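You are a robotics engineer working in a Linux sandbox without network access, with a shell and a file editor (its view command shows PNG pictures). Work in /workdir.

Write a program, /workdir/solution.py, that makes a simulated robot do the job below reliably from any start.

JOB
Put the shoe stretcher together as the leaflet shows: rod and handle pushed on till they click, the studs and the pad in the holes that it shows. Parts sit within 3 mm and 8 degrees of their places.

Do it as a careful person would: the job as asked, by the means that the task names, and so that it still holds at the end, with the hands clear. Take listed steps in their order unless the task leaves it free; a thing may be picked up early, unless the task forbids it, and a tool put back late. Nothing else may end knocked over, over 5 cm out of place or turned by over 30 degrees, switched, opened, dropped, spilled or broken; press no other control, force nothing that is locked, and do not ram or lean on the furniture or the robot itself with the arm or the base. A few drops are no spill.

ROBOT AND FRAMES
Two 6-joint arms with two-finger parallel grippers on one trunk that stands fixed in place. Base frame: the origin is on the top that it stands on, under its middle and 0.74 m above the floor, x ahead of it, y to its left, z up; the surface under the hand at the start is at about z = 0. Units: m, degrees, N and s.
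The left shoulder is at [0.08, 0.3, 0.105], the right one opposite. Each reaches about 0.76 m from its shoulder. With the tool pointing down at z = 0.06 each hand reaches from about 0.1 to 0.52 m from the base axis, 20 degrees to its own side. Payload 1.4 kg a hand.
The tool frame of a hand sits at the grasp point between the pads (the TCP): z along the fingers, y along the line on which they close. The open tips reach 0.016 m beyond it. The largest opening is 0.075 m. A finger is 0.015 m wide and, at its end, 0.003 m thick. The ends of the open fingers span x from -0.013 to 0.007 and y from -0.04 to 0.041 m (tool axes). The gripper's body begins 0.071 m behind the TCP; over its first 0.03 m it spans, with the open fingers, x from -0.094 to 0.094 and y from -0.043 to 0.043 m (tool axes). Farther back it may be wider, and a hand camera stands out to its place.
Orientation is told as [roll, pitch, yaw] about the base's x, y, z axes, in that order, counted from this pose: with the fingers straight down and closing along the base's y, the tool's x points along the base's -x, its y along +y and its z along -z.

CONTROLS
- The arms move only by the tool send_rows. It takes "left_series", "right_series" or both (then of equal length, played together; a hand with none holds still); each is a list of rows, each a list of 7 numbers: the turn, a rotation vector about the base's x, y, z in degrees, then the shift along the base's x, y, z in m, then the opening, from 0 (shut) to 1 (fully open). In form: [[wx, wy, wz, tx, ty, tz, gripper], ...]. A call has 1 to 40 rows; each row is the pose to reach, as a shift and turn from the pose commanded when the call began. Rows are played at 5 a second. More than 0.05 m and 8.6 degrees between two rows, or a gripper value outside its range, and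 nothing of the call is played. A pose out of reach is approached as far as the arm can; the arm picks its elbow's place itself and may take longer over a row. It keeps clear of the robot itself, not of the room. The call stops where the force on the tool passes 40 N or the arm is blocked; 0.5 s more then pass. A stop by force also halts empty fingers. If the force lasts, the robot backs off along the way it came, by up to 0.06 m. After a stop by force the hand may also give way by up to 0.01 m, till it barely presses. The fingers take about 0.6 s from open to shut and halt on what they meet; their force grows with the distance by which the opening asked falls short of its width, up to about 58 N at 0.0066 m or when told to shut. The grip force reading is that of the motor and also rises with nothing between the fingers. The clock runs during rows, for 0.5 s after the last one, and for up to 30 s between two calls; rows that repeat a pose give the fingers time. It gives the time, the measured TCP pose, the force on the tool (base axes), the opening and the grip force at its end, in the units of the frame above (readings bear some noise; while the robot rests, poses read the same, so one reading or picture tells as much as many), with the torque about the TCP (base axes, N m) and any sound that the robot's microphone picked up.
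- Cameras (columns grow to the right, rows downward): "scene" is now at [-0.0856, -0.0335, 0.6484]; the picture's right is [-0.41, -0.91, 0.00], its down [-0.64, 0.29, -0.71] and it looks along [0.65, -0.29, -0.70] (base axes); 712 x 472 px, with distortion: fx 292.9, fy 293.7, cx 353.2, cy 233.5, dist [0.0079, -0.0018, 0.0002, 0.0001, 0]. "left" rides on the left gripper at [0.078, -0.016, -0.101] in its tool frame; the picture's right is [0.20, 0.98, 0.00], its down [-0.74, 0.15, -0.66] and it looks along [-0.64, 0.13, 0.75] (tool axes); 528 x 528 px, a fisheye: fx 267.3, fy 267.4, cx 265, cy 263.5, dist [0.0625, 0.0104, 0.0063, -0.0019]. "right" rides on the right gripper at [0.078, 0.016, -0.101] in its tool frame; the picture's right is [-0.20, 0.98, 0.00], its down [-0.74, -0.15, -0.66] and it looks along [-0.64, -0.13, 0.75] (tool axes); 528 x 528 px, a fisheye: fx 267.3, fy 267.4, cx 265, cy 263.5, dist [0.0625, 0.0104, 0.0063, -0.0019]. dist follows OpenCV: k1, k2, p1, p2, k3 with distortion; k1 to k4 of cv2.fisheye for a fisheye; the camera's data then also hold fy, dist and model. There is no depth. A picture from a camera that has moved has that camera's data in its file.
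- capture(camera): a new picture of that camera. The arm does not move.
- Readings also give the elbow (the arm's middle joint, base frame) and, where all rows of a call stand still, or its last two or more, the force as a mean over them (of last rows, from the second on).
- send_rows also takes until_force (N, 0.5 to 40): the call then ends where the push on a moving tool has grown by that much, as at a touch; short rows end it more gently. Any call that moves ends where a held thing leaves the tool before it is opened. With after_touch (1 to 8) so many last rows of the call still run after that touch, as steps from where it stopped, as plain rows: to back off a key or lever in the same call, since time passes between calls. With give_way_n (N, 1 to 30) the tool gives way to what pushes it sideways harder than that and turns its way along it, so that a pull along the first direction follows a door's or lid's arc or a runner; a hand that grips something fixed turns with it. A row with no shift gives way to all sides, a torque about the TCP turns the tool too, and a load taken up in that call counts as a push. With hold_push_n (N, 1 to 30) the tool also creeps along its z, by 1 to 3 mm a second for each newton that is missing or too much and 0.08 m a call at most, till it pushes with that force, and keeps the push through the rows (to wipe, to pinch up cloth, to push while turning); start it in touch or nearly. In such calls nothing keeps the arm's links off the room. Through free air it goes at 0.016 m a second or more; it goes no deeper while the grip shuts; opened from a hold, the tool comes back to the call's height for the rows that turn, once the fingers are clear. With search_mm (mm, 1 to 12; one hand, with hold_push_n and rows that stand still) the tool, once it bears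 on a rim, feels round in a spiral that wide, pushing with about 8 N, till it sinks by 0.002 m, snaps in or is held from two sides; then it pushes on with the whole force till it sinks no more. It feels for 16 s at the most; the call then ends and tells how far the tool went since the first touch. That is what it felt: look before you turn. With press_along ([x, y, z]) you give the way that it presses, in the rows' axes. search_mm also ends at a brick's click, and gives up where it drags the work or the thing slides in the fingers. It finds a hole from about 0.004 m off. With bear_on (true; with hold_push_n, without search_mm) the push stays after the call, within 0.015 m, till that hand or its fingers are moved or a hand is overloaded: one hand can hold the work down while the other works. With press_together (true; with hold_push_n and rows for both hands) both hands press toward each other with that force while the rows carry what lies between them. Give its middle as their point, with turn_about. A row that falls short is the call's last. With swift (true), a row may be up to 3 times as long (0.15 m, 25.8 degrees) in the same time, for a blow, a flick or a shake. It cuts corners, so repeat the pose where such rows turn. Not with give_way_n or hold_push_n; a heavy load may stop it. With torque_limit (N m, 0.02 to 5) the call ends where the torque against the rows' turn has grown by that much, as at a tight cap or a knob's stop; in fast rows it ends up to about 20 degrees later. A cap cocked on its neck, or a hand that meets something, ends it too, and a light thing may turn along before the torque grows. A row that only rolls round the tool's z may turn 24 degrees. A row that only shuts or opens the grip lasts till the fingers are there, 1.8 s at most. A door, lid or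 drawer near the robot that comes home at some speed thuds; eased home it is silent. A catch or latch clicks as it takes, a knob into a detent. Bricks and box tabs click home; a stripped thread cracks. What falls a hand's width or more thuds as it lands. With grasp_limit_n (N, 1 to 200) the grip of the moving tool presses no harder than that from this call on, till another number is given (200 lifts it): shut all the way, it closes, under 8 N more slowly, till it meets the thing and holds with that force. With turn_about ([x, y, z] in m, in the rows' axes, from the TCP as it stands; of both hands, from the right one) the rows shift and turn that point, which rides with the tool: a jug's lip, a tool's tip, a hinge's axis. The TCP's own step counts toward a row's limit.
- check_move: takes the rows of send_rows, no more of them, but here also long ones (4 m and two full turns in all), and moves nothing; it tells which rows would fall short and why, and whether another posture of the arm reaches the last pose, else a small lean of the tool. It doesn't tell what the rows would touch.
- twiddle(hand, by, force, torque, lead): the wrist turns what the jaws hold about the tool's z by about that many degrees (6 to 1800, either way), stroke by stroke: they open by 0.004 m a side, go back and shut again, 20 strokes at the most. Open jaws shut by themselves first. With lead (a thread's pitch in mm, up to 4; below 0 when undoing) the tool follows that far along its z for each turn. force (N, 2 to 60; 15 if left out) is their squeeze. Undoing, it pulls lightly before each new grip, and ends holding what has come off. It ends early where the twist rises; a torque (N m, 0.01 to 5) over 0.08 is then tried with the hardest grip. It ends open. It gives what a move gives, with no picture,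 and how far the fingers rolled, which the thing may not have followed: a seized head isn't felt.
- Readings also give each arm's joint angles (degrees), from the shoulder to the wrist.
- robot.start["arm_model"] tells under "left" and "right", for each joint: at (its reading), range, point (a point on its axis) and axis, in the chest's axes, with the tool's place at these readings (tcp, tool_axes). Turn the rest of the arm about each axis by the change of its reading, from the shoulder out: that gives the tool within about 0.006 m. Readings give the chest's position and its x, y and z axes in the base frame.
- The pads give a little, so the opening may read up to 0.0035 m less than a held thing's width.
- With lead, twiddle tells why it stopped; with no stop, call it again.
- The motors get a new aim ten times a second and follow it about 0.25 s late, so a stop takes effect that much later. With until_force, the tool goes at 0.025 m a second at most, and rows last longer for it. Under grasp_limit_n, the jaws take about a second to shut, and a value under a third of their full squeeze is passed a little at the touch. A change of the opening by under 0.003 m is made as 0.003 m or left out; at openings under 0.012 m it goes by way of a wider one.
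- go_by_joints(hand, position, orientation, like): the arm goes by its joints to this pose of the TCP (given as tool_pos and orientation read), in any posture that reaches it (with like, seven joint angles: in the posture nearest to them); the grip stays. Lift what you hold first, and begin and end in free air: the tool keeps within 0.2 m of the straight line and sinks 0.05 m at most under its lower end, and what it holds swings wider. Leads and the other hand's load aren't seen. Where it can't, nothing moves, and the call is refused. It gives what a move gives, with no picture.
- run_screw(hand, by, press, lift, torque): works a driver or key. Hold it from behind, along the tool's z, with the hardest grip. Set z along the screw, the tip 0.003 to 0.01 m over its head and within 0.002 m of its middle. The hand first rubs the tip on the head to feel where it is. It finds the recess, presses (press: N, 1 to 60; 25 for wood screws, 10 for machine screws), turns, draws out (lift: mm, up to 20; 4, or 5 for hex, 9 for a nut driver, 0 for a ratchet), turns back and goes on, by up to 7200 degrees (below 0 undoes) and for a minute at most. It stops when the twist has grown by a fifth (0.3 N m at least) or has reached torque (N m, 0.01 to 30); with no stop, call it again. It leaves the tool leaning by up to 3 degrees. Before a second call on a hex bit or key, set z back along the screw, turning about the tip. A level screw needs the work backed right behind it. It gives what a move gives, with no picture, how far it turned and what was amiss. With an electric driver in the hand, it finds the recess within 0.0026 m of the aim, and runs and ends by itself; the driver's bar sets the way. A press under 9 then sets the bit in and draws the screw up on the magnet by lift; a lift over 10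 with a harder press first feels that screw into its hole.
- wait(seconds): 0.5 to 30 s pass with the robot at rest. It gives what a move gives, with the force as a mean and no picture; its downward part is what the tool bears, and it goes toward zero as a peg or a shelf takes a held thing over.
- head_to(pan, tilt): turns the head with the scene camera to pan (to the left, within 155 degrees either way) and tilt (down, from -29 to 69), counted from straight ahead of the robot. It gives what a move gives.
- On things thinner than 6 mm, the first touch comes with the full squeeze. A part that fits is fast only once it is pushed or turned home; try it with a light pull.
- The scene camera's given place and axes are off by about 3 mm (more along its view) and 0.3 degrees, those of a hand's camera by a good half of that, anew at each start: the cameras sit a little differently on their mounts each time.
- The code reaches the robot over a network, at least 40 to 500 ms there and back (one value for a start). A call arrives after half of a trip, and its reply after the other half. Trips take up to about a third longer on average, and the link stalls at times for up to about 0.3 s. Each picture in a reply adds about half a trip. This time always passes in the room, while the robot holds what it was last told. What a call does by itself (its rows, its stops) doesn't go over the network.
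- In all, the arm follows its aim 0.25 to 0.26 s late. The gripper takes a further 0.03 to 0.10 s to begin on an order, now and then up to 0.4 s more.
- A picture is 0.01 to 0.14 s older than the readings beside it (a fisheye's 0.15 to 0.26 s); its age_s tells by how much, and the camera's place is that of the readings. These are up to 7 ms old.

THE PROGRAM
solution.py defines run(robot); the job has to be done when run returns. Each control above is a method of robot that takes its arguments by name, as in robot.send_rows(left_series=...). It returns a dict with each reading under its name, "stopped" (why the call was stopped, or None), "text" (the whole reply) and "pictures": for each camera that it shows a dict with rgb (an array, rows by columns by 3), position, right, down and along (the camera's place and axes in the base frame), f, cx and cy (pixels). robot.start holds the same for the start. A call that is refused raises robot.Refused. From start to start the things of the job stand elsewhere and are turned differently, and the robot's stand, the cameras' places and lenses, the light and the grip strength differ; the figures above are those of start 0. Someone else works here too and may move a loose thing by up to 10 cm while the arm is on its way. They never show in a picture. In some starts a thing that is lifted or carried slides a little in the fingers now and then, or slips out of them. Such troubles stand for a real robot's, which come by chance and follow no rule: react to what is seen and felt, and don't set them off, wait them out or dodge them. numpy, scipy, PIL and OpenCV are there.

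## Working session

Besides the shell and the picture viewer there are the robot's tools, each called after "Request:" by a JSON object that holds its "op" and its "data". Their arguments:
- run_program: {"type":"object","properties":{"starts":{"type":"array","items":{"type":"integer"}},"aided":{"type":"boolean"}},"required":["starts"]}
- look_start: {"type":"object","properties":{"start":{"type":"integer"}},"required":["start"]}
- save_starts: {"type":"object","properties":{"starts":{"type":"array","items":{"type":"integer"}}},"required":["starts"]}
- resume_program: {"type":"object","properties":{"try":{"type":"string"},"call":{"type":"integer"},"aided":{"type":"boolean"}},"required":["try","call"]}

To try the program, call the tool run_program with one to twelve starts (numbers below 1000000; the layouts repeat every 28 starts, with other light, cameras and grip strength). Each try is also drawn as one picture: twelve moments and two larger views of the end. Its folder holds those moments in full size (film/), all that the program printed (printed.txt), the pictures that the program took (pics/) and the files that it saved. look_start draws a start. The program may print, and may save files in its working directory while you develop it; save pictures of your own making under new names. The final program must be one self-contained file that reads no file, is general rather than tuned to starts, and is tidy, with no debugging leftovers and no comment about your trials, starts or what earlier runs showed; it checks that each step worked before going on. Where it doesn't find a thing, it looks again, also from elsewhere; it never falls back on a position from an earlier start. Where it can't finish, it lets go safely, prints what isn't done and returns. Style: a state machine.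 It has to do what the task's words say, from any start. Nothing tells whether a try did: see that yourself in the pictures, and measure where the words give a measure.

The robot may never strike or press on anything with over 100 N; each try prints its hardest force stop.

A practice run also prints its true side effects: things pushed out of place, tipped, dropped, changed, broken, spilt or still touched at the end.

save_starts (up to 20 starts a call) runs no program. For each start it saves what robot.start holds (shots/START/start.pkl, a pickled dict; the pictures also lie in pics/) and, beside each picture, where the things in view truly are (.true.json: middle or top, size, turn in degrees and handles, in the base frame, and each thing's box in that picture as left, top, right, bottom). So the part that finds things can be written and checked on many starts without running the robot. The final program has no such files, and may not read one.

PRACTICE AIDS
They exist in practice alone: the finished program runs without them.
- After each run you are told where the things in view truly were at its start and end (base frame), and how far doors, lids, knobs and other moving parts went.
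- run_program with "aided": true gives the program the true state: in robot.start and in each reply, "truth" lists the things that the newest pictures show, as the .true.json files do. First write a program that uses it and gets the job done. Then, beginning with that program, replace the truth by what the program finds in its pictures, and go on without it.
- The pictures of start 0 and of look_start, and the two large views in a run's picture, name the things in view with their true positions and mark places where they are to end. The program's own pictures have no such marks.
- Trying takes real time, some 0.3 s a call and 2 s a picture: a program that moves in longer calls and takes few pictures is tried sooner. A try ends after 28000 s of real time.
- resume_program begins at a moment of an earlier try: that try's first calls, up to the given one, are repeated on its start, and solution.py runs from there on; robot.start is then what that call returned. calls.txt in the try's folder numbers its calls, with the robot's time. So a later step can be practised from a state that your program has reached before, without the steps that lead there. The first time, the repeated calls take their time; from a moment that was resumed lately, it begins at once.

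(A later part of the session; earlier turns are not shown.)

Request:
{"op": "run_program", "data": {"starts": [28009,31857,35675,39515,43348,47207,51042,54869], "aided": true}}

```text
start 28009: the program ran to its end; ended at 942 s after 436 calls; force stops 0; side effects: none; picture: runs/035_start28009/film.png
truly, at the start (base frame, m): stretcher toe block middle [0.392, -0.19, 0.031], turned 128.0 degrees; length spacer middle [0.495, -0.484, 0.035], turned -44.0 degrees; stretcher heel block middle [0.687, -0.411, 0.032], turned 152.0 degrees; bunion stud middle [0.198, -0.223, 0.032], turned -44.0 degrees; bunion stud middle [0.232, -0.257, 0.032], turned -44.0 degrees; bunion stud middle [0.266, -0.291, 0.032], turned -44.0 degrees; instep pad middle [0.257, -0.198, 0.032], turned -44.0 degrees; stretcher rod middle [0.387, -0.38, 0.033], turned -134.0 degrees; stretcher handle middle [0.586, -0.54, 0.034], turned 130.0 degrees; parts rack middle [0.404, -0.384, 0.021], turned -44.0 degrees; shoe stretcher project board middle [0.467, -0.319, 0.005], turned -44.0 degrees
truly, at the end (base frame, m): stretcher toe block middle [0.383, -0.18, 0.031], turned 130.0 degrees; length spacer middle [0.451, -0.257, 0.032], turned -49.0 degrees; stretcher heel block middle [0.482, -0.293, 0.032], turned -49.0 degrees; bunion stud middle [0.402, -0.176, 0.043], turned 25.0 degrees; bunion stud middle [0.36, -0.18, 0.039], turned -109.0 degrees; bunion stud middle [0.369, -0.138, 0.036], turned 177.0 degrees; instep pad middle [0.407, -0.207, 0.049], turned 146.0 degrees; stretcher handle middle [0.513, -0.328, 0.033], turned -143.0 degrees; parts rack middle [0.404, -0.384, 0.021], turned -44.0 degrees; shoe stretcher project board middle [0.467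, -0.319, 0.005], turned -44.0 degrees
AKE pad [call 406, 1491 s, clock 876]
  look 149 [409] r pad 0.94/48 | pad err[2.5 -1. -0.3] toe err[2.9 -0.3 0. ] miss[1.1 -0.5 -62.1]
  look 150 [411] r board 0.74/102 pad 1.00/55 | pad err[2.6 -1. -0.2] toe err[2.9 -0.3 0. ] miss[-0.6 -0.9 -36. ]
  look 151 [413] r board 0.72/102 pad 1.00/60 | pad err[2.6 -0.9 -0.2] toe err[2.9 -0.3 0. ] miss[-0.4 0.7 -17.9]
  look 152 [415] r board 0.72/101 pad 0.98/66 | pad err[2.6 -0.9 -0.2] toe err[2.9 -0.3 0. ] miss[0.6 1.2 0.2]
  look 153 [418] r board 0.74/199 pad 1.00/45 | pad err[2.1 -0.6 -0. ] toe err[3. -0.3 0. ]
   closed 26.4 for 27.4
MAKE_ROOM pad [call 418, 1512 s, clock 900]
LINE_UP pad [call 418, 1512 s, clock 900]
  look 154 [421] r pad 0.95/43 | pad err[3.1 -0.6 -0. ] toe err[3.1 -0.4 0. ] off[43.3 0.7 2. ] tilt[-0.1 0.8] toe@[-81.5 34.6] -4.5 bias[-0. 0. 0. -0.2 0. -0.1]
  look 155 [423] r pad 1.00/43 | pad err[3.3 -1.1 0.1] toe err[2.9 -0.3 0. ] off[23.4 -0.4 -0.6] tilt[0.1 -0.1] toe@[-81.6 34.6] -4.5 bias[0. -0.1 0.1 -0.2 0.1 0.1]
  look 156 [425] r pad 1.00/43 | pad err[3. -1.3 0.3] toe err[3.1 -0.3 0. ] off[17.6 0.2 -0.7] tilt[0. 0.1] toe@[-81.5 34.5] -4.5 bias[0. -0.2 0.2 -0.2 0. 0. ]
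ENGAGE pad [call 425, 1531 s, clock 918]
  look 157 [427] r pad 1.00/43 | pad err[2.5 -1. 0.4] toe err[3.8 -0.8 0. ] off[1.7 0.3 -0.3] tilt[-0.3 0.2] toe@[-81.5 34.6] -4.6 bias[0. -0.2 0.2 -0.2 0. 0. ]
SEAT pad [call 427, 1540 s, clock 924]
   exert r 4deg [-2.6 -1.5 -0.9] F [14.   1.3 -0.3]
   exert r 0deg [2.  1.2 2.4] F [-0.1 -0.6  0.9]
  look 158 [430] r pad 0.98/44 | pad err[2. -0.7 -0.2] toe err[3.3 -0.6 0. ] off[1.1 -0.3 0.4] tilt[-0.2 0.2] toe@[-81.9 34.6] -4.6 bias[0. -0.2 0.2 -0.2 0. 0. ]
LET_GO pad [call 430, 1546 s, clock 927]
CHECK pad [call 432, 1550 s, clock 932]
  look 159 [433] r pad 1.00/55 | pad err[3.2 -1.3 0.3] toe err[3.5 -0.7 0. ] off[0.6 -0.2 0.1] tilt[-0.3 0. ] toe@[-81.7 34.6] -4.6 bias[0. -0.2 0.2 -0.2 0. 0. ]
CHOOSE pad [call 433, 1552 s, clock 932]
INSPECT toe [call 433, 1552 s, clock 932]
  look 160 [435] r toe 0.98/130
   final {'rod': [-0.0003, -0.0, -0.0001], 'spacer': [0.0006, 0.0, -0.0007], 'heel': [0.0005, -0.0002, 0.0004], 'handle': [0.0001, -0.0003, -0.0001], 'stud1': [0.0003, 0.0001, -0.0001], 'stud2': [0.0001, 0.0, -0.0002], 'stud3': [0.0005, -0.0002, 0.0001], 'pad': [0.0005, -0.0002, 0.0001]}
RETURN_BOARD toe [call 435, 1556 s, clock 937]
   drawn 0 [([0.467, -0.319, 0.005], -44.0)] [ 468.8 -322.2]
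FINISH toe [call 435, 1556 s, clock 937]
The shoe stretcher is put together.

start 31857: the program ran to its end; ended at 1735 s after 273 calls; force stops 0; side effects: none; picture: runs/035_start31857/film.png
truly, at the start (base frame, m): stretcher toe block middle [0.377, -0.181, 0.031], turned 127.0 degrees; length spacer middle [0.482, -0.475, 0.035], turned -44.0 degrees; stretcher heel block middle [0.663, -0.477, 0.032], turned 145.0 degrees; bunion stud middle [0.183, -0.216, 0.032], turned -44.0 degrees; bunion stud middle [0.218, -0.249, 0.032], turned -44.0 degrees; bunion stud middle [0.252, -0.282, 0.032], turned -44.0 degrees; instep pad middle [0.243, -0.19, 0.032], turned -44.0 degrees; stretcher rod middle [0.374, -0.371, 0.033], turned -134.0 degrees; stretcher handle middle [0.574, -0.529, 0.034], turned 137.0 degrees; shoe stretcher project board middle [0.454, -0.31, 0.005], turned -44.0 degrees; parts rack middle [0.391, -0.374, 0.021], turned -44.0 degrees; shoe stretcher leaflet middle [0.668, -0.12, 0.133], turned -44.0 degrees
truly, at the end (base frame, m): stretcher toe block middle [0.377, -0.181, 0.031], turned 126.0 degrees; length spacer middle [0.482, -0.475, 0.035], turned -44.0 degrees; stretcher heel block middle [0.714, -0.571, 0.023], turned 132.0 degrees; bunion stud middle [0.183, -0.216, 0.032], turned -44.0 degrees; bunion stud middle [0.217, -0.25, 0.032], turned -44.0 degrees; bunion stud middle [0.252, -0.283, 0.032], turned -44.0 degrees; instep pad middle [0.243, -0.19, 0.032], turned -44.0 degrees; stretcher rod middle [0.374, -0.372, 0.033], turned -134.0 degrees; stretcher handle middle [0.574, -0.53, 0.034], turned 40.0 degrees; parts rack middle [0.391, -0.375, 0.021], turned -44.0 degrees; shoe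 stretcher project board middle [0.453, -0.31, 0.005], turned -44.0 degrees
pad', 'rod', 'spacer', 'stud1', 'stud2'] | rod err[27.3 322.7 -0.3] toe err[0.4 2.2 0. ]
  search rod False err[27.3 322.7 -0.3] 178 [253] l LOST['handle', 'pad', 'rod', 'spacer', 'stud1', 'stud2'] | rod err[27.3 322.7 -0.3] toe err[0.4 2.2 0. ]
  BADlook 179 [255] l LOST['handle', 'pad', 'rod', 'spacer', 'stud1', 'stud2'] | rod err[27.3 322.7 -0.3] toe err[0.4 2.2 0. ]
  search rod False err[27.3 322.7 -0.3] 180 [255] l LOST['handle', 'pad', 'rod', 'spacer', 'stud1', 'stud2'] | rod err[27.3 322.7 -0.3] toe err[0.4 2.2 0. ]
  BADlook 181 [257] r LOST['handle', 'pad', 'rod', 'spacer', 'stud1', 'stud2'] | rod err[27.3 322.7 -0.3] toe err[0.4 2.2 0. ]
  search rod False err[27.3 322.7 -0.3] 182 [257] r LOST['handle', 'pad', 'rod', 'spacer', 'stud1', 'stud2'] | rod err[27.3 322.7 -0.3] toe err[0.4 2.2 0. ]
  look 183 [259] r rack 0.67/89 stud1 0.00/16 pad 0.00/25 LOST['handle', 'pad', 'rod', 'spacer', 'stud1', 'stud2'] | rod err[26.9 322.3 -0.3] toe err[0.1 2. 0. ]
  search rod False err[26.9 322.3 -0.3] 184 [259] r rack 0.67/89 stud1 0.00/16 pad 0.00/25 LOST['handle', 'pad', 'rod', 'spacer', 'stud1', 'stud2'] | rod err[26.9 322.3 -0.3] toe err[0.1 2. 0. ]
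  BADlook 185 [261] l LOST['handle', 'pad', 'rod', 'spacer', 'stud1', 'stud2'] | rod err[26.9 322.3 -0.3] toe err[0.1 2. 0. ]
  search rod False err[26.9 322.3 -0.3] 186 [261] l LOST['handle', 'pad', 'rod', 'spacer', 'stud1', 'stud2'] | rod err[26.9 322.3 -0.3] toe err[0.1 2. 0. ]
  BADlook 187 [263] r LOST['handle', 'pad', 'rod', 'spacer', 'stud1', 'stud2'] | rod err[26.9 322.3 -0.3] toe err[0.1 2. 0. ]
  search rod False err[26.9 322.3 -0.3] 188 [263] r LOST['handle', 'pad', 'rod', 'spacer', 'stud1', 'stud2'] | rod err[26.9 322.3 -0.3] toe err[0.1 2. 0. ]
  look 189 [265] l board 0.71/100 rod 0.00/29 spacer 0.00/14 pad 0.00/11 LOST['handle', 'pad', 'rod', 'spacer', 'stud1', 'stud2'] | rod err[26.9 322.4 -0.3] toe err[0.1 2.1 0. ]
  search rod False err[26.9 322.4 -0.3] 190 [265] l board 0.71/100 rod 0.00/29 spacer 0.00/14 pad 0.00/11 LOST['handle', 'pad', 'rod', 'spacer', 'stud1', 'stud2'] | rod err[26.9 322.4 -0.3] toe err[0.1 2.1 0. ]
  BADlook 191 [267] r LOST['handle', 'pad', 'rod', 'spacer', 'stud1', 'stud2'] | rod err[26.9 322.4 -0.3] toe err[0.1 2.1 0. ]
  search rod False err[26.9 322.4 -0.3] 192 [267] r LOST['handle', 'pad', 'rod', 'spacer', 'stud1', 'stud2'] | rod err[26.9 322.4 -0.3] toe err[0.1 2.1 0. ]
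  TROUBLE the rod is nowhere to be seen
RECOVER rod [call 273, 2454 s, clock 1735]
DEV STOP

start 35675: the program ran to its end; ended at 742 s after 311 calls; force stops 0; side effects: none; picture: runs/035_start35675/film.png
truly, at the start (base frame, m): stretcher toe block middle [0.34, -0.206, 0.031], turned 81.0 degrees; length spacer middle [0.201, -0.485, 0.035], turned -90.0 degrees; stretcher heel block middle [0.346, -0.627, 0.032], turned -163.0 degrees; bunion stud middle [0.18, -0.09, 0.032], turned -90.0 degrees; bunion stud middle [0.18, -0.138, 0.032], turned -90.0 degrees; bunion stud middle [0.18, -0.186, 0.032], turned -90.0 degrees; instep pad middle [0.24, -0.115, 0.032], turned -90.0 degrees; stretcher rod middle [0.201, -0.335, 0.033], turned 180.0 degrees; stretcher handle middle [0.225, -0.589, 0.034], turned 84.0 degrees; shoe stretcher project board middle [0.3, -0.35, 0.005], turned -90.0 degrees; shoe stretcher leaflet middle [0.58, -0.345, 0.133], turned -90.0 degrees; parts rack middle [0.21, -0.35, 0.021], turned -90.0 degrees
truly, at the end (base frame, m): stretcher toe block middle [0.336, -0.196, 0.031], turned 88.0 degrees; length spacer middle [0.335, -0.298, 0.032], turned -90.0 degrees; stretcher heel block middle [0.335, -0.346, 0.032], turned -90.0 degrees; bunion stud middle [0.353, -0.205, 0.043], turned -106.0 degrees; bunion stud middle [0.319, -0.18, 0.039], turned 150.0 degrees; bunion stud middle [0.353, -0.155, 0.036], turned -60.0 degrees; instep pad middle [0.336, -0.232, 0.049], turned -93.0 degrees; stretcher rod middle [0.335, -0.323, 0.033], turned 179.0 degrees; stretcher handle middle [0.334, -0.392, 0.033], turned 7.0 degrees; parts rack middle [0.211, -0.35, 0.021], turned -90.0 degrees; shoe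 stretcher project board middle [0.3, -0.35, 0.005], turned -90.0 degrees; shoe stretcher leaflet middle [0.58, -0.345, 0.133], turned -90.0 degrees
toe err[1.4 -1.7 0. ] miss[0.4 0.5 -18.1]
  look 111 [289] r pad 0.95/66 | pad err[1.1 -1. -0.1] toe err[1.3 -1.7 0. ] miss[-0.1 -1.3 0.5]
  look 112 [292] r pad 1.00/45 | pad err[0.7 -0.9 -0.3] toe err[1.4 -1.7 0. ]
   closed 26.3 for 27.4
MAKE_ROOM pad [call 292, 1138 s, clock 698]
LINE_UP pad [call 292, 1138 s, clock 698]
  look 113 [294] r board 0.60/197 rod 0.47/15 spacer 0.49/13 pad 1.00/45 | pad err[1.3 -2. 0.4] toe err[1.4 -1.6 0. ] off[44.7 -2. -0. ] tilt[0. -0.6] toe@[-78.4 35.4] -0.5 bias[-0.1 -0. -0.1 -0. -0.1 -0. ]
  look 114 [296] r board 0.61/193 rod 0.38/16 pad 0.98/45 | pad err[1.6 -2. 0.3] toe err[1.1 -1.7 0. ] off[23.6 1.1 -0.6] tilt[-0. -0.1] toe@[-78.7 35.4] -0.5 bias[0.1 -0.2 0. 0. 0. 0. ]
  look 115 [298] r board 0.61/191 rod 0.47/17 pad 1.00/45 | pad err[1.6 -1.6 0.1] toe err[1.3 -1.6 0. ] off[18.4 -0.6 0.6] tilt[0. -0.] toe@[-78.6 35.4] -0.5 bias[0. -0.1 -0. 0. 0. 0. ]
  look 116 [300] r board 0.61/192 rod 0.47/17 pad 1.00/46 | pad err[0.9 -1.5 -0.1] toe err[1.1 -1.6 0. ] off[18.2 -0.4 0.1] tilt[0.1 -0. ] toe@[-78.7 35.4] -0.5 bias[0. -0.1 -0. -0. 0. 0.1]
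ENGAGE pad [call 300, 1160 s, clock 716]
  look 117 [302] r rod 0.45/20 spacer 0.73/23 pad 1.00/24 | pad err[1. -1.7 0.4] toe err[1.2 -1.5 0. ] off[0.7 0.3 0.2] tilt[-0.1 -0.2] toe@[-78.7 35.4] -0.5 bias[0. -0.1 -0. -0. 0. 0.1]
SEAT pad [call 302, 1170 s, clock 722]
   exert r 3deg [-1.3 -0.7  0.9] F [14.6  1.   0.6]
   exert r 0deg [ 1.4  0.5 -1.1] F [0.7 0.6 0.2]
  look 118 [305] r rod 0.55/20 pad 1.00/25 | pad err[1.3 -1.8 0.4] toe err[1.4 -1.5 0. ] off[0.8 0.2 0.1] tilt[-0.2 -0.3] toe@[-78.6 35.4] -0.5 bias[0. -0.1 -0. -0. 0. 0.1]
LET_GO pad [call 305, 1177 s, clock 726]
CHECK pad [call 307, 1180 s, clock 731]
  look 119 [308] r board 0.60/102 rod 0.59/17 pad 1.00/39 | pad err[1.5 -1.8 0.5] toe err[1.5 -1.5 0. ] off[0.9 0.1 -0. ] tilt[0.3 0. ] toe@[-78.5 35.5] -0.5 bias[0. -0.1 -0. -0. 0. 0.1]
CHOOSE pad [call 308, 1182 s, clock 731]
INSPECT toe [call 308, 1182 s, clock 731]
  look 120 [310] r toe 0.93/131
   final {'rod': [-0.0009, -0.0001, 0.0004], 'spacer': [0.0008, -0.0002, -0.0006], 'heel': [0.0005, -0.0, 0.0003], 'handle': [-0.0001, -0.0001, -0.0001], 'stud1': [0.0002, -0.0002, -0.0002], 'stud2': [0.0001, -0.0003, -0.0003], 'stud3': [0.0004, 0.0001, 0.0002], 'pad': [0.0005, 0.0001, -0.0001]}
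RETURN_BOARD toe [call 310, 1187 s, clock 736]
   drawn 0 [([0.3, -0.35, 0.005], -90.0)] [ 297.8 -351.9]
FINISH toe [call 310, 1187 s, clock 736]
The shoe stretcher is put together.

start 39515: the program ran to its end; ended at 1597 s after 624 calls; force stops 0; side effects: none; picture: runs/035_start39515/film.png
truly, at the start (base frame, m): stretcher toe block middle [0.349, 0.075, 0.031], turned 165.0 degrees; length spacer middle [0.611, -0.095, 0.035], turned -7.0 degrees; stretcher heel block middle [0.781, 0.065, 0.032], turned -136.0 degrees; bunion stud middle [0.216, -0.071, 0.032], turned -7.0 degrees; bunion stud middle [0.263, -0.077, 0.032], turned -7.0 degrees; bunion stud middle [0.311, -0.082, 0.032], turned -7.0 degrees; instep pad middle [0.247, -0.014, 0.032], turned -7.0 degrees; stretcher rod middle [0.462, -0.079, 0.033], turned -97.0 degrees; stretcher handle middle [0.716, -0.083, 0.034], turned 167.0 degrees; shoe stretcher leaflet middle [0.539, 0.339, 0.133], turned 2.0 degrees; parts rack middle [0.477, -0.071, 0.021], turned -7.0 degrees; shoe stretcher project board middle [0.488, 0.019, 0.005], turned -7.0 degrees
truly, at the end (base frame, m): stretcher toe block middle [0.336, 0.067, 0.031], turned 170.0 degrees; length spacer middle [0.437, 0.05, 0.032], turned -10.0 degrees; stretcher heel block middle [0.484, 0.042, 0.032], turned -9.0 degrees; bunion stud middle [0.348, 0.082, 0.043], turned -71.0 degrees; bunion stud middle [0.318, 0.053, 0.039], turned -40.0 degrees; bunion stud middle [0.298, 0.091, 0.036], turned -174.0 degrees; instep pad middle [0.371, 0.061, 0.049], turned 171.0 degrees; stretcher handle middle [0.529, 0.035, 0.033], turned -104.0 degrees; shoe stretcher leaflet middle [0.539, 0.339,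 0.133], turned 2.0 degrees
rd 0.48/199 pad 1.00/55 | pad err[3.5 -2.6 0.5] toe err[3. -1.9 -0. ] off[0.8 0.2 0.1] tilt[1.2 0. ] toe@[-79.8 31.8] -3.3 bias[0.1 -0.4 0.4 0. 0.3 0.2]
CHOOSE pad [call 586, 2532 s, clock 1498]
INSPECT toe [call 586, 2532 s, clock 1498]
  look 204 [588] l toe 0.99/101
   final {'rod': [-0.0002, -0.0001, 0.0001], 'spacer': [0.0004, 0.0, -0.0007], 'heel': [0.0004, -0.0003, 0.0002], 'handle': [-0.0, -0.0001, -0.0], 'stud1': [0.0006, 0.0004, 0.0001], 'stud2': [0.0003, 0.0002, -0.0002], 'stud3': [0.0006, 0.0001, 0.0001], 'pad': [0.0006, 0.0002, 0.0002]}
RETURN_BOARD toe [call 588, 2537 s, clock 1503]
  look 205 [591] l
  look 206 [593] l rack 0.74/31
  look 207 [597] r
  look 208 [599] r
   tips z 0.0061 0.0079   exert l 24deg [ -1.2 -13.2   0.5] F [-5.3 24.6  2.6] r 22deg [-0.  13.3  3.1] F [ -5.3 -25.1   0.9]
   tips z 0.0063 0.0081   exert l 24deg [0.3 0.  0.2] F [-5.8 24.6  1. ] r 21deg [ 0.3 -0.1  0.2] F [ -6.5 -24.1   0.9]
   tips z 0.0067 0.0083   exert l 23deg [ 0.5 -0.2  0.3] F [-7.1 24.7  1.6] r 21deg [ 0.4 -0.2  0.2] F [ -8.3 -23.6   1.9]
   tips z 0.0069 0.0084   exert l 23deg [ 0.5 -0.1  0.2] F [-9.3 25.1  1.4] r 23deg [ 0.4 -0.1  0.2] F [ -9.5 -25.1  -0.1]
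   tips z 0.0072 0.0088   exert l 23deg [ 5.  -0.9  0.2] F [-5.6 24.2  0.4] r 24deg [ 3.9 -0.9  0.2] F [ -8.4 -24.5  -0.7]
   tips z 0.0069 0.0085   exert l 23deg [ 3.9 -0.6 -0.3] F [-9.6 23.7 -0.2] r 24deg [ 4.  -0.4 -0.4] F [ -8.6 -24.   -0.2]
   tips z 0.0077 0.0091   exert l 23deg [12.3 -0.4  0.5] F [-5.7 22.1 -3. ] r 25deg [11.5 -0.5  0.5] F [ -9.7 -25.5  -3.3]
   tips z 0.0077 0.009   exert l 23deg [13.4 -0.9 -0. ] F [-6.2 21.7 -5.2] r 25deg [13.4 -0.4 -0.2] F [ -9.  -26.3  -4.1]
   tips z 0.0077 0.0093   exert l 23deg [14.5 -2.  -0.1] F [-7.1 21.4 -4. ] r 25deg [14.2 -1.4  0.2] F [ -7.2 -23.3  -5.2]
   tips z 0.008 0.0086   exert l 23deg [14.9 -0.9  0.2] F [-5.9 21.6 -6.7] r 24deg [14.9 -0.5 -0.7] F [ -6.8 -21.8  -2.5]
   tips z 0.0078 0.0089   exert l 23deg [15.3 -0.5 -0.1] F [-6.6 21.  -4.3] r 24deg [15.5 -0.1  0.3] F [ -7.6 -22.8  -4.3]
   tips z 0.0079 0.009   exert l 23deg [15.2  0.7  0.1] F [-6.7 21.  -4.9] r 23deg [15.8  1.5  0. ] F [ -7.  -23.1  -5.3]
   tips z 0.0062 0.0061   exert l 0deg [-0.4  8.1 -1.7] F [2.4 1.  1.3] r 0deg [-0.7 -8.5 -2.9] F [-1.4 -2.6 -0.4]
  look 209 [618] s board 0.63/162 toe 0.83/63
  look 210 [619] l
  look 211 [620] r
   drawn 1 [([0.486, 0.015, 0.005], -6.0)] [489.   11.5]
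FINISH toe [call 620, 2612 s, clock 1574]
The shoe stretcher is put together.

start 43348: the program ran to its end; ended at 1747 s after 736 calls; force stops 0; side effects: none; picture: runs/035_start43348/film.png
truly, at the start (base frame, m): stretcher toe block middle [0.356, 0.09, 0.031], turned 172.0 degrees; length spacer middle [0.635, -0.049, 0.035], turned 0.0 degrees; stretcher heel block middle [0.724, 0.117, 0.032], turned -45.0 degrees; bunion stud middle [0.24, -0.07, 0.032], turned 0.0 degrees; bunion stud middle [0.288, -0.07, 0.032], turned 0.0 degrees; bunion stud middle [0.336, -0.07, 0.032], turned 0.0 degrees; instep pad middle [0.265, -0.01, 0.032], turned 0.0 degrees; stretcher rod middle [0.485, -0.049, 0.033], turned -90.0 degrees; stretcher handle middle [0.739, -0.025, 0.034], turned 174.0 degrees; shoe stretcher leaflet middle [0.438, 0.338, 0.133], turned -2.0 degrees; parts rack middle [0.5, -0.04, 0.021], turned 0.0 degrees; shoe stretcher project board middle [0.5, 0.05, 0.005], turned 0.0 degrees
truly, at the end (base frame, m): stretcher toe block middle [0.34, 0.088, 0.031], turned -176.0 degrees; length spacer middle [0.442, 0.096, 0.032], turned 4.0 degrees; stretcher heel block middle [0.49, 0.1, 0.032], turned 5.0 degrees; bunion stud middle [0.348, 0.106, 0.043], turned -57.0 degrees; bunion stud middle [0.325, 0.07, 0.039], turned -161.0 degrees; bunion stud middle [0.298, 0.102, 0.036], turned 175.0 degrees; instep pad middle [0.376, 0.091, 0.049], turned -25.0 degrees; stretcher handle middle [0.536, 0.103, 0.033], turned 100.0 degrees; shoe stretcher leaflet middle [0.438, 0.338, 0.133], turned -2.0 degrees
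.3] 3.3 bias[-0. -0.1 -0.2 0. 0.1 0. ]
CHOOSE pad [call 695, 2595 s, clock 1655]
INSPECT toe [call 695, 2595 s, clock 1655]
  look 236 [697] l toe 1.00/98
   final {'rod': [-0.001, 0.0001, 0.0001], 'spacer': [0.0009, 0.0001, -0.0006], 'heel': [0.0014, -0.0001, 0.0004], 'handle': [0.0001, -0.0002, 0.0001], 'stud1': [0.0006, 0.0005, -0.0001], 'stud2': [0.0004, 0.0002, 0.0001], 'stud3': [0.0005, 0.0, -0.0002], 'pad': [0.0009, 0.0002, -0.0]}
RETURN_BOARD toe [call 697, 2599 s, clock 1659]
  look 237 [700] l
  look 238 [702] l
  look 239 [706] r
  look 240 [708] r
   tips z 0.0057 0.0063   exert l 24deg [ -0.8 -12.7   0.7] F [-3.6 25.   0.7] r 23deg [ 0.9 13.6  1.8] F [ -4.3 -23.1  -0.3]
   tips z 0.0059 0.0065   exert l 23deg [0.5 0.1 0.2] F [-4.2 23.6  0.3] r 22deg [ 0.5 -0.3  0.2] F [ -6.5 -23.   -0.4]
   tips z 0.0058 0.0067   exert l 23deg [ 0.5 -0.1 -0. ] F [-4.3 24.1  0.6] r 22deg [ 0.4 -0.2  0.2] F [ -7.4 -24.   -0.8]
   tips z 0.0062 0.0069   exert l 23deg [ 0.7 -0.2  0.4] F [-5.  23.7  1.1] r 22deg [ 0.5 -0.2  0.2] F [ -9.7 -22.9  -0.6]
   tips z 0.0065 0.0073   exert l 23deg [ 7.4 -0.4  0.1] F [-4.8 22.7 -0.2] r 24deg [ 7.8 -0.4  0.3] F [ -7.4 -24.4  -1.6]
   tips z 0.0066 0.0074   exert l 23deg [ 6.5 -0.6  0.1] F [-7.2 23.2 -2. ] r 23deg [ 6.4 -0.3  0.1] F [ -8.  -23.   -1.6]
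   tips z 0.0063 0.0071   exert l 23deg [ 8.9 -0.6 -0.3] F [-7.1 22.9 -2.7] r 23deg [ 9.1 -0.4 -0.3] F [ -6.7 -22.2  -1.6]
   tips z 0.0062 0.0074   exert l 23deg [ 9.6 -0.8 -0.1] F [-6.8 21.8 -1.2] r 23deg [ 8.6 -0.3  0.2] F [ -6.8 -22.2  -1.7]
   tips z 0.0064 0.0073   exert l 23deg [11.1 -0.8  0.1] F [-8.1 21.6 -2.9] r 23deg [11.4 -0.  -0.2] F [ -7.  -22.4  -3.4]
   tips z 0.0067 0.0074   exert l 23deg [12.3 -0.4  0.3] F [-5.9 21.2 -2.5] r 22deg [13.2 -0.   0.1] F [ -7.1 -23.7  -4.4]
   tips z 0.0067 0.0074   exert l 23deg [13.  -0.6 -0.1] F [-6.2 22.5 -3.8] r 22deg [13.   0.1 -0.1] F [-11.6 -25.   -2.2]
   tips z 0.0068 0.0075   exert l 23deg [14.6  0.2  0. ] F [-7.  22.5 -3.1] r 22deg [15.   0.9  0.1] F [ -7.  -23.9  -3.7]
   tips z 0.0071 0.0077   exert l 23deg [14.3 -0.3  0.3] F [-7.  20.3 -3.5] r 22deg [14.8  0.9  0.1] F [ -8.1 -23.4  -2.4]
   tips z 0.0052 0.0051   exert l 0deg [-0.7  8.2 -1.8] F [ 2.4  1.5 -0.6] r 0deg [-1.6 -9.5 -2.5] F [-1.1 -2.1 -0.7]
  look 241 [728] s toe 0.92/73 spacer 0.70/10
  look 242 [729] l
  look 243 [730] r
   drawn 2 [([0.498, 0.05, 0.005], 1.0)] [497.7  45.8]
FINISH toe [call 730, 2662 s, clock 1720]
The shoe stretcher is put together.

start 47207: the program ran to its end; ended at 1194 s after 485 calls; force stops 0; side effects: none; picture: runs/035_start47207/film.png
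truly, at the start (base frame, m): stretcher toe block middle [0.256, 0.09, 0.031], turned 172.0 degrees; length spacer middle [0.535, -0.049, 0.035], turned 0.0 degrees; stretcher heel block middle [0.673, 0.111, 0.032], turned 158.0 degrees; bunion stud middle [0.14, -0.07, 0.032], turned 0.0 degrees; bunion stud middle [0.188, -0.07, 0.032], turned 0.0 degrees; bunion stud middle [0.236, -0.07, 0.032], turned 0.0 degrees; instep pad middle [0.165, -0.01, 0.032], turned 0.0 degrees; stretcher rod middle [0.385, -0.049, 0.033], turned -90.0 degrees; stretcher handle middle [0.639, -0.025, 0.034], turned 174.0 degrees; shoe stretcher leaflet middle [0.386, 0.342, 0.133], turned -3.0 degrees; shoe stretcher project board middle [0.4, 0.05, 0.005], turned 0.0 degrees; parts rack middle [0.4, -0.04, 0.021], turned 0.0 degrees
truly, at the end (base frame, m): stretcher toe block middle [0.248, 0.092, 0.031], turned -179.0 degrees; length spacer middle [0.35, 0.096, 0.032], turned 2.0 degrees; stretcher heel block middle [0.398, 0.097, 0.032], turned 2.0 degrees; bunion stud middle [0.256, 0.109, 0.043], turned -28.0 degrees; bunion stud middle [0.232, 0.074, 0.039], turned 17.0 degrees; bunion stud middle [0.206, 0.107, 0.036], turned -32.0 degrees; instep pad middle [0.284, 0.093, 0.049], turned 107.0 degrees; stretcher handle middle [0.444, 0.1, 0.033], turned 97.0 degrees; shoe stretcher leaflet middle [0.386, 0.342, 0.133], turned -3.0 degrees
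457] l board 0.38/125 pad 0.94/49 | pad err[-1.9 -0.7 -0.2] toe err[-2.5 0.5 0. ] miss[1.3 0.2 -60.2]
  look 167 [459] l board 0.53/96 pad 0.87/55 | pad err[-1.9 -0.7 -0.2] toe err[-2.4 0.5 0. ] miss[-0.6 0.1 -36.1]
  look 168 [461] l pad 1.00/61 | pad err[-1.9 -0.7 -0.2] toe err[-2.4 0.5 0. ] miss[0.3 -0.2 -16.5]
  look 169 [463] l pad 1.00/66 | pad err[-1.9 -0.8 -0.2] toe err[-2.4 0.5 0. ] miss[0.7 -0.7 0.3]
  look 170 [466] l board 0.74/73 pad 0.98/45 | pad err[-1.8 0.1 -0.2] toe err[-2.4 0.5 0. ]
   closed 26.9 for 27.4
MAKE_ROOM pad [call 466, 1670 s, clock 1146]
LINE_UP pad [call 466, 1670 s, clock 1146]
  look 171 [468] l board 0.57/180 pad 0.87/45 | pad err[-1.9 0.7 -0.2] toe err[-2.4 0.6 0. ] off[45.1 -1.3 1.4] tilt[0.5 0.3] toe@[-76.2 44.9] 2.1 bias[-0.1 -0.1 -0.1 -0.1 -0.1 -0. ]
  look 172 [470] l pad 1.00/45 | pad err[-2.3 0.8 0.2] toe err[-2.8 0.7 0. ] off[22.6 0.7 -0.6] tilt[-0.2 -0.1] toe@[-76.6 45. ] 2.2 bias[-0.1 -0.2 -0.1 0. -0. -0.1]
  look 173 [472] l pad 1.00/45 | pad err[-2.2 0.1 0.2] toe err[-2.7 0.6 0. ] off[18.5 0. 0.4] tilt[0.1 -0. ] toe@[-76.4 45.1] 2.2 bias[-0.1 -0.2 -0.1 -0. -0.1 -0.1]
ENGAGE pad [call 472, 1688 s, clock 1161]
  look 174 [474] l heel 0.58/12 pad 0.98/45 | pad err[-1.9 0.9 0.8] toe err[-2.3 0.7 0. ] off[1.1 -0.4 -0.4] tilt[0. 0.7] toe@[-76.1 45.2] 2.3 bias[-0.1 -0.2 -0.1 -0. -0.1 -0.1]
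SEAT pad [call 474, 1696 s, clock 1167]
   exert l 3deg [-2.   0.7 -0.6] F [14.6 -0.8 -1.4]
   exert l 0deg [ 1.7 -1.   1.5] F [ 0.1  0.5 -0. ]
  look 175 [477] l pad 1.00/46 | pad err[-2.7 0.7 0.7] toe err[-2.6 0.6 0. ] off[1. -0.4 0.1] tilt[0. 1.] toe@[-76.4 45.1] 2.2 bias[-0.1 -0.2 -0.1 -0. -0.1 -0.1]
LET_GO pad [call 477, 1702 s, clock 1170]
CHECK pad [call 479, 1706 s, clock 1175]
  look 176 [480] l board 0.63/157 pad 1.00/55 | pad err[-2.7 1.1 0.9] toe err[-2.6 0.6 0. ] off[1.2 -0.1 -0. ] tilt[-0.8 0. ] toe@[-76.4 45.1] 2.3 bias[-0.1 -0.2 -0.1 -0. -0.1 -0.1]
CHOOSE pad [call 480, 1707 s, clock 1175]
INSPECT toe [call 480, 1707 s, clock 1175]
  look 177 [482] l toe 1.00/99
   final {'rod': [-0.0005, 0.0, 0.0], 'spacer': [0.0009, 0.0001, -0.0008], 'heel': [0.0009, -0.0002, 0.0007], 'handle': [0.0001, -0.0002, 0.0001], 'stud1': [0.0005, 0.0001, 0.0005], 'stud2': [0.0004, -0.0, 0.0004], 'stud3': [0.0005, -0.0002, 0.0004], 'pad': [0.0009, -0.0001, 0.0]}
RETURN_BOARD toe [call 482, 1711 s, clock 1179]
   drawn 0 [([0.4, 0.05, 0.005], 0.0)] [397.9  50.9]
FINISH toe [call 482, 1711 s, clock 1179]
The shoe stretcher is put together.

start 51042: the program ran to its end; ended at 931 s after 449 calls; force stops 0; side effects: none; picture: runs/035_start51042/film.png
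truly, at the start (base frame, m): stretcher toe block middle [0.379, -0.19, 0.031], turned 126.0 degrees; length spacer middle [0.471, -0.488, 0.035], turned -46.0 degrees; stretcher heel block middle [0.693, -0.44, 0.032], turned 127.0 degrees; bunion stud middle [0.183, -0.217, 0.032], turned -46.0 degrees; bunion stud middle [0.216, -0.251, 0.032], turned -46.0 degrees; bunion stud middle [0.25, -0.286, 0.032], turned -46.0 degrees; instep pad middle [0.244, -0.193, 0.032], turned -46.0 degrees; stretcher rod middle [0.368, -0.38, 0.033], turned -136.0 degrees; stretcher handle middle [0.561, -0.546, 0.034], turned 128.0 degrees; parts rack middle [0.385, -0.384, 0.021], turned -46.0 degrees; shoe stretcher project board middle [0.45, -0.322, 0.005], turned -46.0 degrees
truly, at the end (base frame, m): stretcher toe block middle [0.372, -0.18, 0.031], turned 130.0 degrees; length spacer middle [0.439, -0.257, 0.032], turned -49.0 degrees; stretcher heel block middle [0.471, -0.294, 0.032], turned -49.0 degrees; bunion stud middle [0.391, -0.176, 0.043], turned 28.0 degrees; bunion stud middle [0.349, -0.179, 0.039], turned -93.0 degrees; bunion stud middle [0.358, -0.138, 0.036], turned -63.0 degrees; instep pad middle [0.395, -0.207, 0.049], turned 147.0 degrees; stretcher handle middle [0.501, -0.328, 0.033], turned -143.0 degrees; parts rack middle [0.384, -0.384, 0.021], turned -46.0 degrees; shoe stretcher project board middle [0.45, -0.321, 0.005], turned -46.0 degrees
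.3 -0.9 -17.1]
  look 155 [424] r board 0.73/102 pad 0.97/66 | pad err[3.9 4.5 -0.1] toe err[2.6 5.1 -0. ] miss[1. -0.3 0.2]
  look 156 [427] r board 0.75/102 pad 1.00/49 | pad err[3.6 4.2 0.8] toe err[2.6 5.1 -0. ]
   closed 26.8 for 27.4
MAKE_ROOM pad [call 427, 1564 s, clock 883]
LINE_UP pad [call 427, 1564 s, clock 883]
  look 157 [430] r pad 1.00/49 | pad err[3.9 5.3 -0. ] toe err[2.7 5. -0. ] off[43.3 -1.9 2.1] tilt[0.2 0.8] toe@[-80. 37.8] -2.6 bias[0.1 -0.1 0. -0.1 0.2 0.1]
  look 158 [432] r pad 1.00/49 | pad err[3.2 5.3 -0.3] toe err[2.7 5. -0. ] off[23. -1. 0.7] tilt[0.3 0.2] toe@[-80.1 37.8] -2.6 bias[-0. -0.1 -0.2 -0.1 -0.1 0. ]
  look 159 [434] r pad 1.00/49 | pad err[2.8 5.6 0.4] toe err[2.3 4.9 -0. ] off[18.7 2.3 -2. ] tilt[-0.3 0.1] toe@[-80.5 37.7] -2.6 bias[-0. -0.2 0.1 -0.1 -0. 0. ]
  look 160 [436] r pad 1.00/49 | pad err[2.9 5.2 -0.2] toe err[2.6 5. -0. ] off[17.1 -1.1 0.9] tilt[0.2 -0.1] toe@[-80.2 37.7] -2.6 bias[-0. -0.2 0.1 -0.1 -0. -0. ]
  look 161 [438] r pad 1.00/49 | pad err[2.1 5.5 0.1] toe err[2.2 5.1 -0. ] off[17.4 -0.9 -0.2] tilt[0.1 -0. ] toe@[-80.5 37.8] -2.6 bias[-0. -0.2 -0. -0.1 -0.1 -0. ]
ENGAGE pad [call 438, 1597 s, clock 908]
  look 162 [440] r pad 1.00/49 | pad err[3.2 5. 0.7] toe err[3.1 4.7 -0. ] off[1. -0.2 0.4] tilt[-0.1 0.1] toe@[-80.3 37.8] -2.7 bias[-0. -0.2 -0. -0.1 -0.1 -0. ]
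SEAT pad [call 440, 1605 s, clock 914]
   exert r 4deg [-1.3 -0.8 -0.8] F [14.3  1.2 -0.3]
   exert r 0deg [1.2 0.6 0.5] F [-0.8 -1.7  0.3]
  look 163 [443] r pad 1.00/49 | pad err[2.7 5.6 0.6] toe err[3.4 4.7 -0. ] off[0.9 -0.3 0.4] tilt[-0.1 0. ] toe@[-80.1 37.8] -2.7 bias[-0. -0.2 -0. -0.1 -0.1 -0. ]
LET_GO pad [call 443, 1611 s, clock 917]
CHECK pad [call 445, 1614 s, clock 921]
  look 164 [446] r spacer 0.62/13 pad 1.00/55 | pad err[3.6 4.8 0.3] toe err[3.3 4.6 -0. ] off[0.6 -0.3 0.2] tilt[-0.5 0. ] toe@[-80.3 37.7] -2.7 bias[-0. -0.2 -0. -0.1 -0.1 -0. ]
CHOOSE pad [call 446, 1616 s, clock 921]
INSPECT toe [call 446, 1616 s, clock 921]
  look 165 [448] r toe 0.98/129
   final {'rod': [-0.0003, -0.0001, -0.0001], 'spacer': [0.0007, -0.0001, -0.0008], 'heel': [0.0012, 0.0001, 0.0004], 'handle': [0.0, -0.0001, 0.0], 'stud1': [0.0002, 0.0001, 0.0001], 'stud2': [0.0, 0.0001, 0.0001], 'stud3': [0.0004, 0.0003, 0.0002], 'pad': [0.0004, -0.0003, 0.0002]}
RETURN_BOARD toe [call 448, 1621 s, clock 926]
   drawn 0 [([0.45, -0.321, 0.005], -46.0)] [ 456.4 -320.3]
FINISH toe [call 448, 1621 s, clock 926]
The shoe stretcher is put together.

start 54869: the program ran to its end; ended at 637 s after 305 calls; force stops 0; side effects: none; picture: runs/035_start54869/film.png
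truly, at the start (base frame, m): stretcher toe block middle [0.34, -0.196, 0.031], turned 83.0 degrees; length spacer middle [0.202, -0.476, 0.035], turned -90.0 degrees; stretcher heel block middle [0.397, -0.581, 0.032], turned -159.0 degrees; bunion stud middle [0.179, -0.081, 0.032], turned -90.0 degrees; bunion stud middle [0.179, -0.129, 0.032], turned -90.0 degrees; bunion stud middle [0.179, -0.177, 0.032], turned -90.0 degrees; instep pad middle [0.239, -0.105, 0.032], turned -90.0 degrees; stretcher rod middle [0.201, -0.326, 0.033], turned -180.0 degrees; stretcher handle middle [0.227, -0.579, 0.034], turned 84.0 degrees; shoe stretcher project board middle [0.3, -0.34, 0.005], turned -90.0 degrees; shoe stretcher leaflet middle [0.585, -0.35, 0.133], turned -90.0 degrees; parts rack middle [0.21, -0.341, 0.021], turned -90.0 degrees
truly, at the end (base frame, m): stretcher toe block middle [0.337, -0.189, 0.031], turned 89.0 degrees; length spacer middle [0.336, -0.292, 0.032], turned -90.0 degrees; stretcher heel block middle [0.336, -0.339, 0.032], turned -90.0 degrees; bunion stud middle [0.354, -0.199, 0.043], turned -60.0 degrees; bunion stud middle [0.32, -0.174, 0.039], turned 135.0 degrees; bunion stud middle [0.354, -0.149, 0.036], turned -61.0 degrees; instep pad middle [0.337, -0.226, 0.049], turned 59.0 degrees; stretcher rod middle [0.336, -0.316, 0.033], turned 179.0 degrees; stretcher handle middle [0.336, -0.386, 0.033], turned 144.0 degrees; parts rack middle [0.211, -0.341, 0.021], turned -90.0 degrees; shoe stretcher project board middle [0.301, -0.34, 0.005], turned -90.0 degrees; shoe stretcher leaflet middle [0.585, -0.35, 0.133], turned -90.0 degrees
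oe err[-0.3 -1.1 0. ] miss[0. -0.5 -18.1]
  look 109 [282] r pad 0.96/68 | pad err[-0.9 -0.2 0. ] toe err[-0.3 -1.1 0. ] miss[-0.3 1.1 -0.1]
  look 110 [285] r pad 1.00/45 | pad err[-0.5 -0.5 1. ] toe err[-0.3 -1.1 0. ]
   closed 26.5 for 27.4
MAKE_ROOM pad [call 285, 1115 s, clock 595]
LINE_UP pad [call 285, 1115 s, clock 595]
  look 111 [288] r board 0.59/193 rod 0.41/17 pad 1.00/45 | pad err[0.8 -1. 0.3] toe err[-0.1 -1. 0. ] off[44.6 -2.5 1. ] tilt[0.3 0.3] toe@[-74.7 36.4] -0.8 bias[-0.1 -0. -0.1 0.1 -0.1 -0. ]
  look 112 [290] r board 0.65/172 rod 0.39/18 spacer 0.73/22 pad 0.96/45 | pad err[0. -1.1 0.1] toe err[-0.5 -1. 0. ] off[23.4 -0.6 -0.6] tilt[0.3 0. ] toe@[-75.2 36.4] -0.8 bias[-0. -0.2 -0.1 -0. 0.1 -0. ]
  look 113 [292] r rod 0.26/19 pad 1.00/45 | pad err[0.3 -1.3 -0.1] toe err[-0.7 -1. 0. ] off[17.2 1.1 0. ] tilt[-0.1 -0. ] toe@[-75.3 36.4] -0.7 bias[-0. -0.2 -0.1 0.1 0.1 0. ]
  look 114 [294] r rod 0.26/19 pad 1.00/45 | pad err[0. -1.6 0. ] toe err[-0.7 -1. 0. ] off[18.3 -0.1 0.3] tilt[0.2 0. ] toe@[-75.3 36.4] -0.8 bias[-0. -0.3 -0. 0. 0.1 0.1]
ENGAGE pad [call 294, 1137 s, clock 615]
  look 115 [296] r rod 0.55/20 spacer 0.64/33 pad 0.93/27 | pad err[0.3 -1.3 0.7] toe err[0.2 -1. 0. ] off[1. 0.1 -0.2] tilt[-0.1 -0.3] toe@[-75.5 36.4] -0.7 bias[-0. -0.3 -0. 0. 0.1 0.1]
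SEAT pad [call 296, 1145 s, clock 620]
   exert r 4deg [-1.8 -0.7  0.6] F [13.1 -0.6 -0. ]
   exert r 0deg [ 2.   0.6 -1.8] F [ 0.  -0.4  0.1]
  look 116 [299] r rod 0.55/20 spacer 0.61/31 pad 0.97/31 | pad err[0.2 -1.4 0.9] toe err[0.5 -1. 0. ] off[1.2 0.1 -0.7] tilt[0.1 -0.4] toe@[-75.3 36.4] -0.7 bias[-0. -0.3 -0. 0. 0.1 0.1]
LET_GO pad [call 299, 1151 s, clock 624]
CHECK pad [call 301, 1153 s, clock 628]
  look 117 [302] r board 0.60/199 rod 0.50/18 pad 1.00/39 | pad err[-0.7 -1.3 0.3] toe err[0.2 -1. 0. ] off[0.6 0.2 -0.1] tilt[0.8 -0. ] toe@[-75.6 36.4] -0.7 bias[-0. -0.3 -0. 0. 0.1 0.1]
CHOOSE pad [call 302, 1155 s, clock 628]
INSPECT toe [call 302, 1155 s, clock 628]
  look 118 [304] r toe 0.95/132
   final {'rod': [-0.0013, 0.0, 0.0004], 'spacer': [0.0005, -0.0004, -0.0006], 'heel': [0.0003, 0.0001, 0.0006], 'handle': [-0.0001, -0.0001, -0.0001], 'stud1': [0.0005, 0.0, 0.0001], 'stud2': [0.0003, -0.0001, -0.0002], 'stud3': [0.0006, 0.0001, -0.0001], 'pad': [0.0006, 0.0001, -0.0002]}
RETURN_BOARD toe [call 304, 1159 s, clock 632]
   drawn 0 [([0.301, -0.34, 0.005], -90.0)] [ 298.5 -340.8]
FINISH toe [call 304, 1159 s, clock 632]
The shoe stretcher is put together.
```

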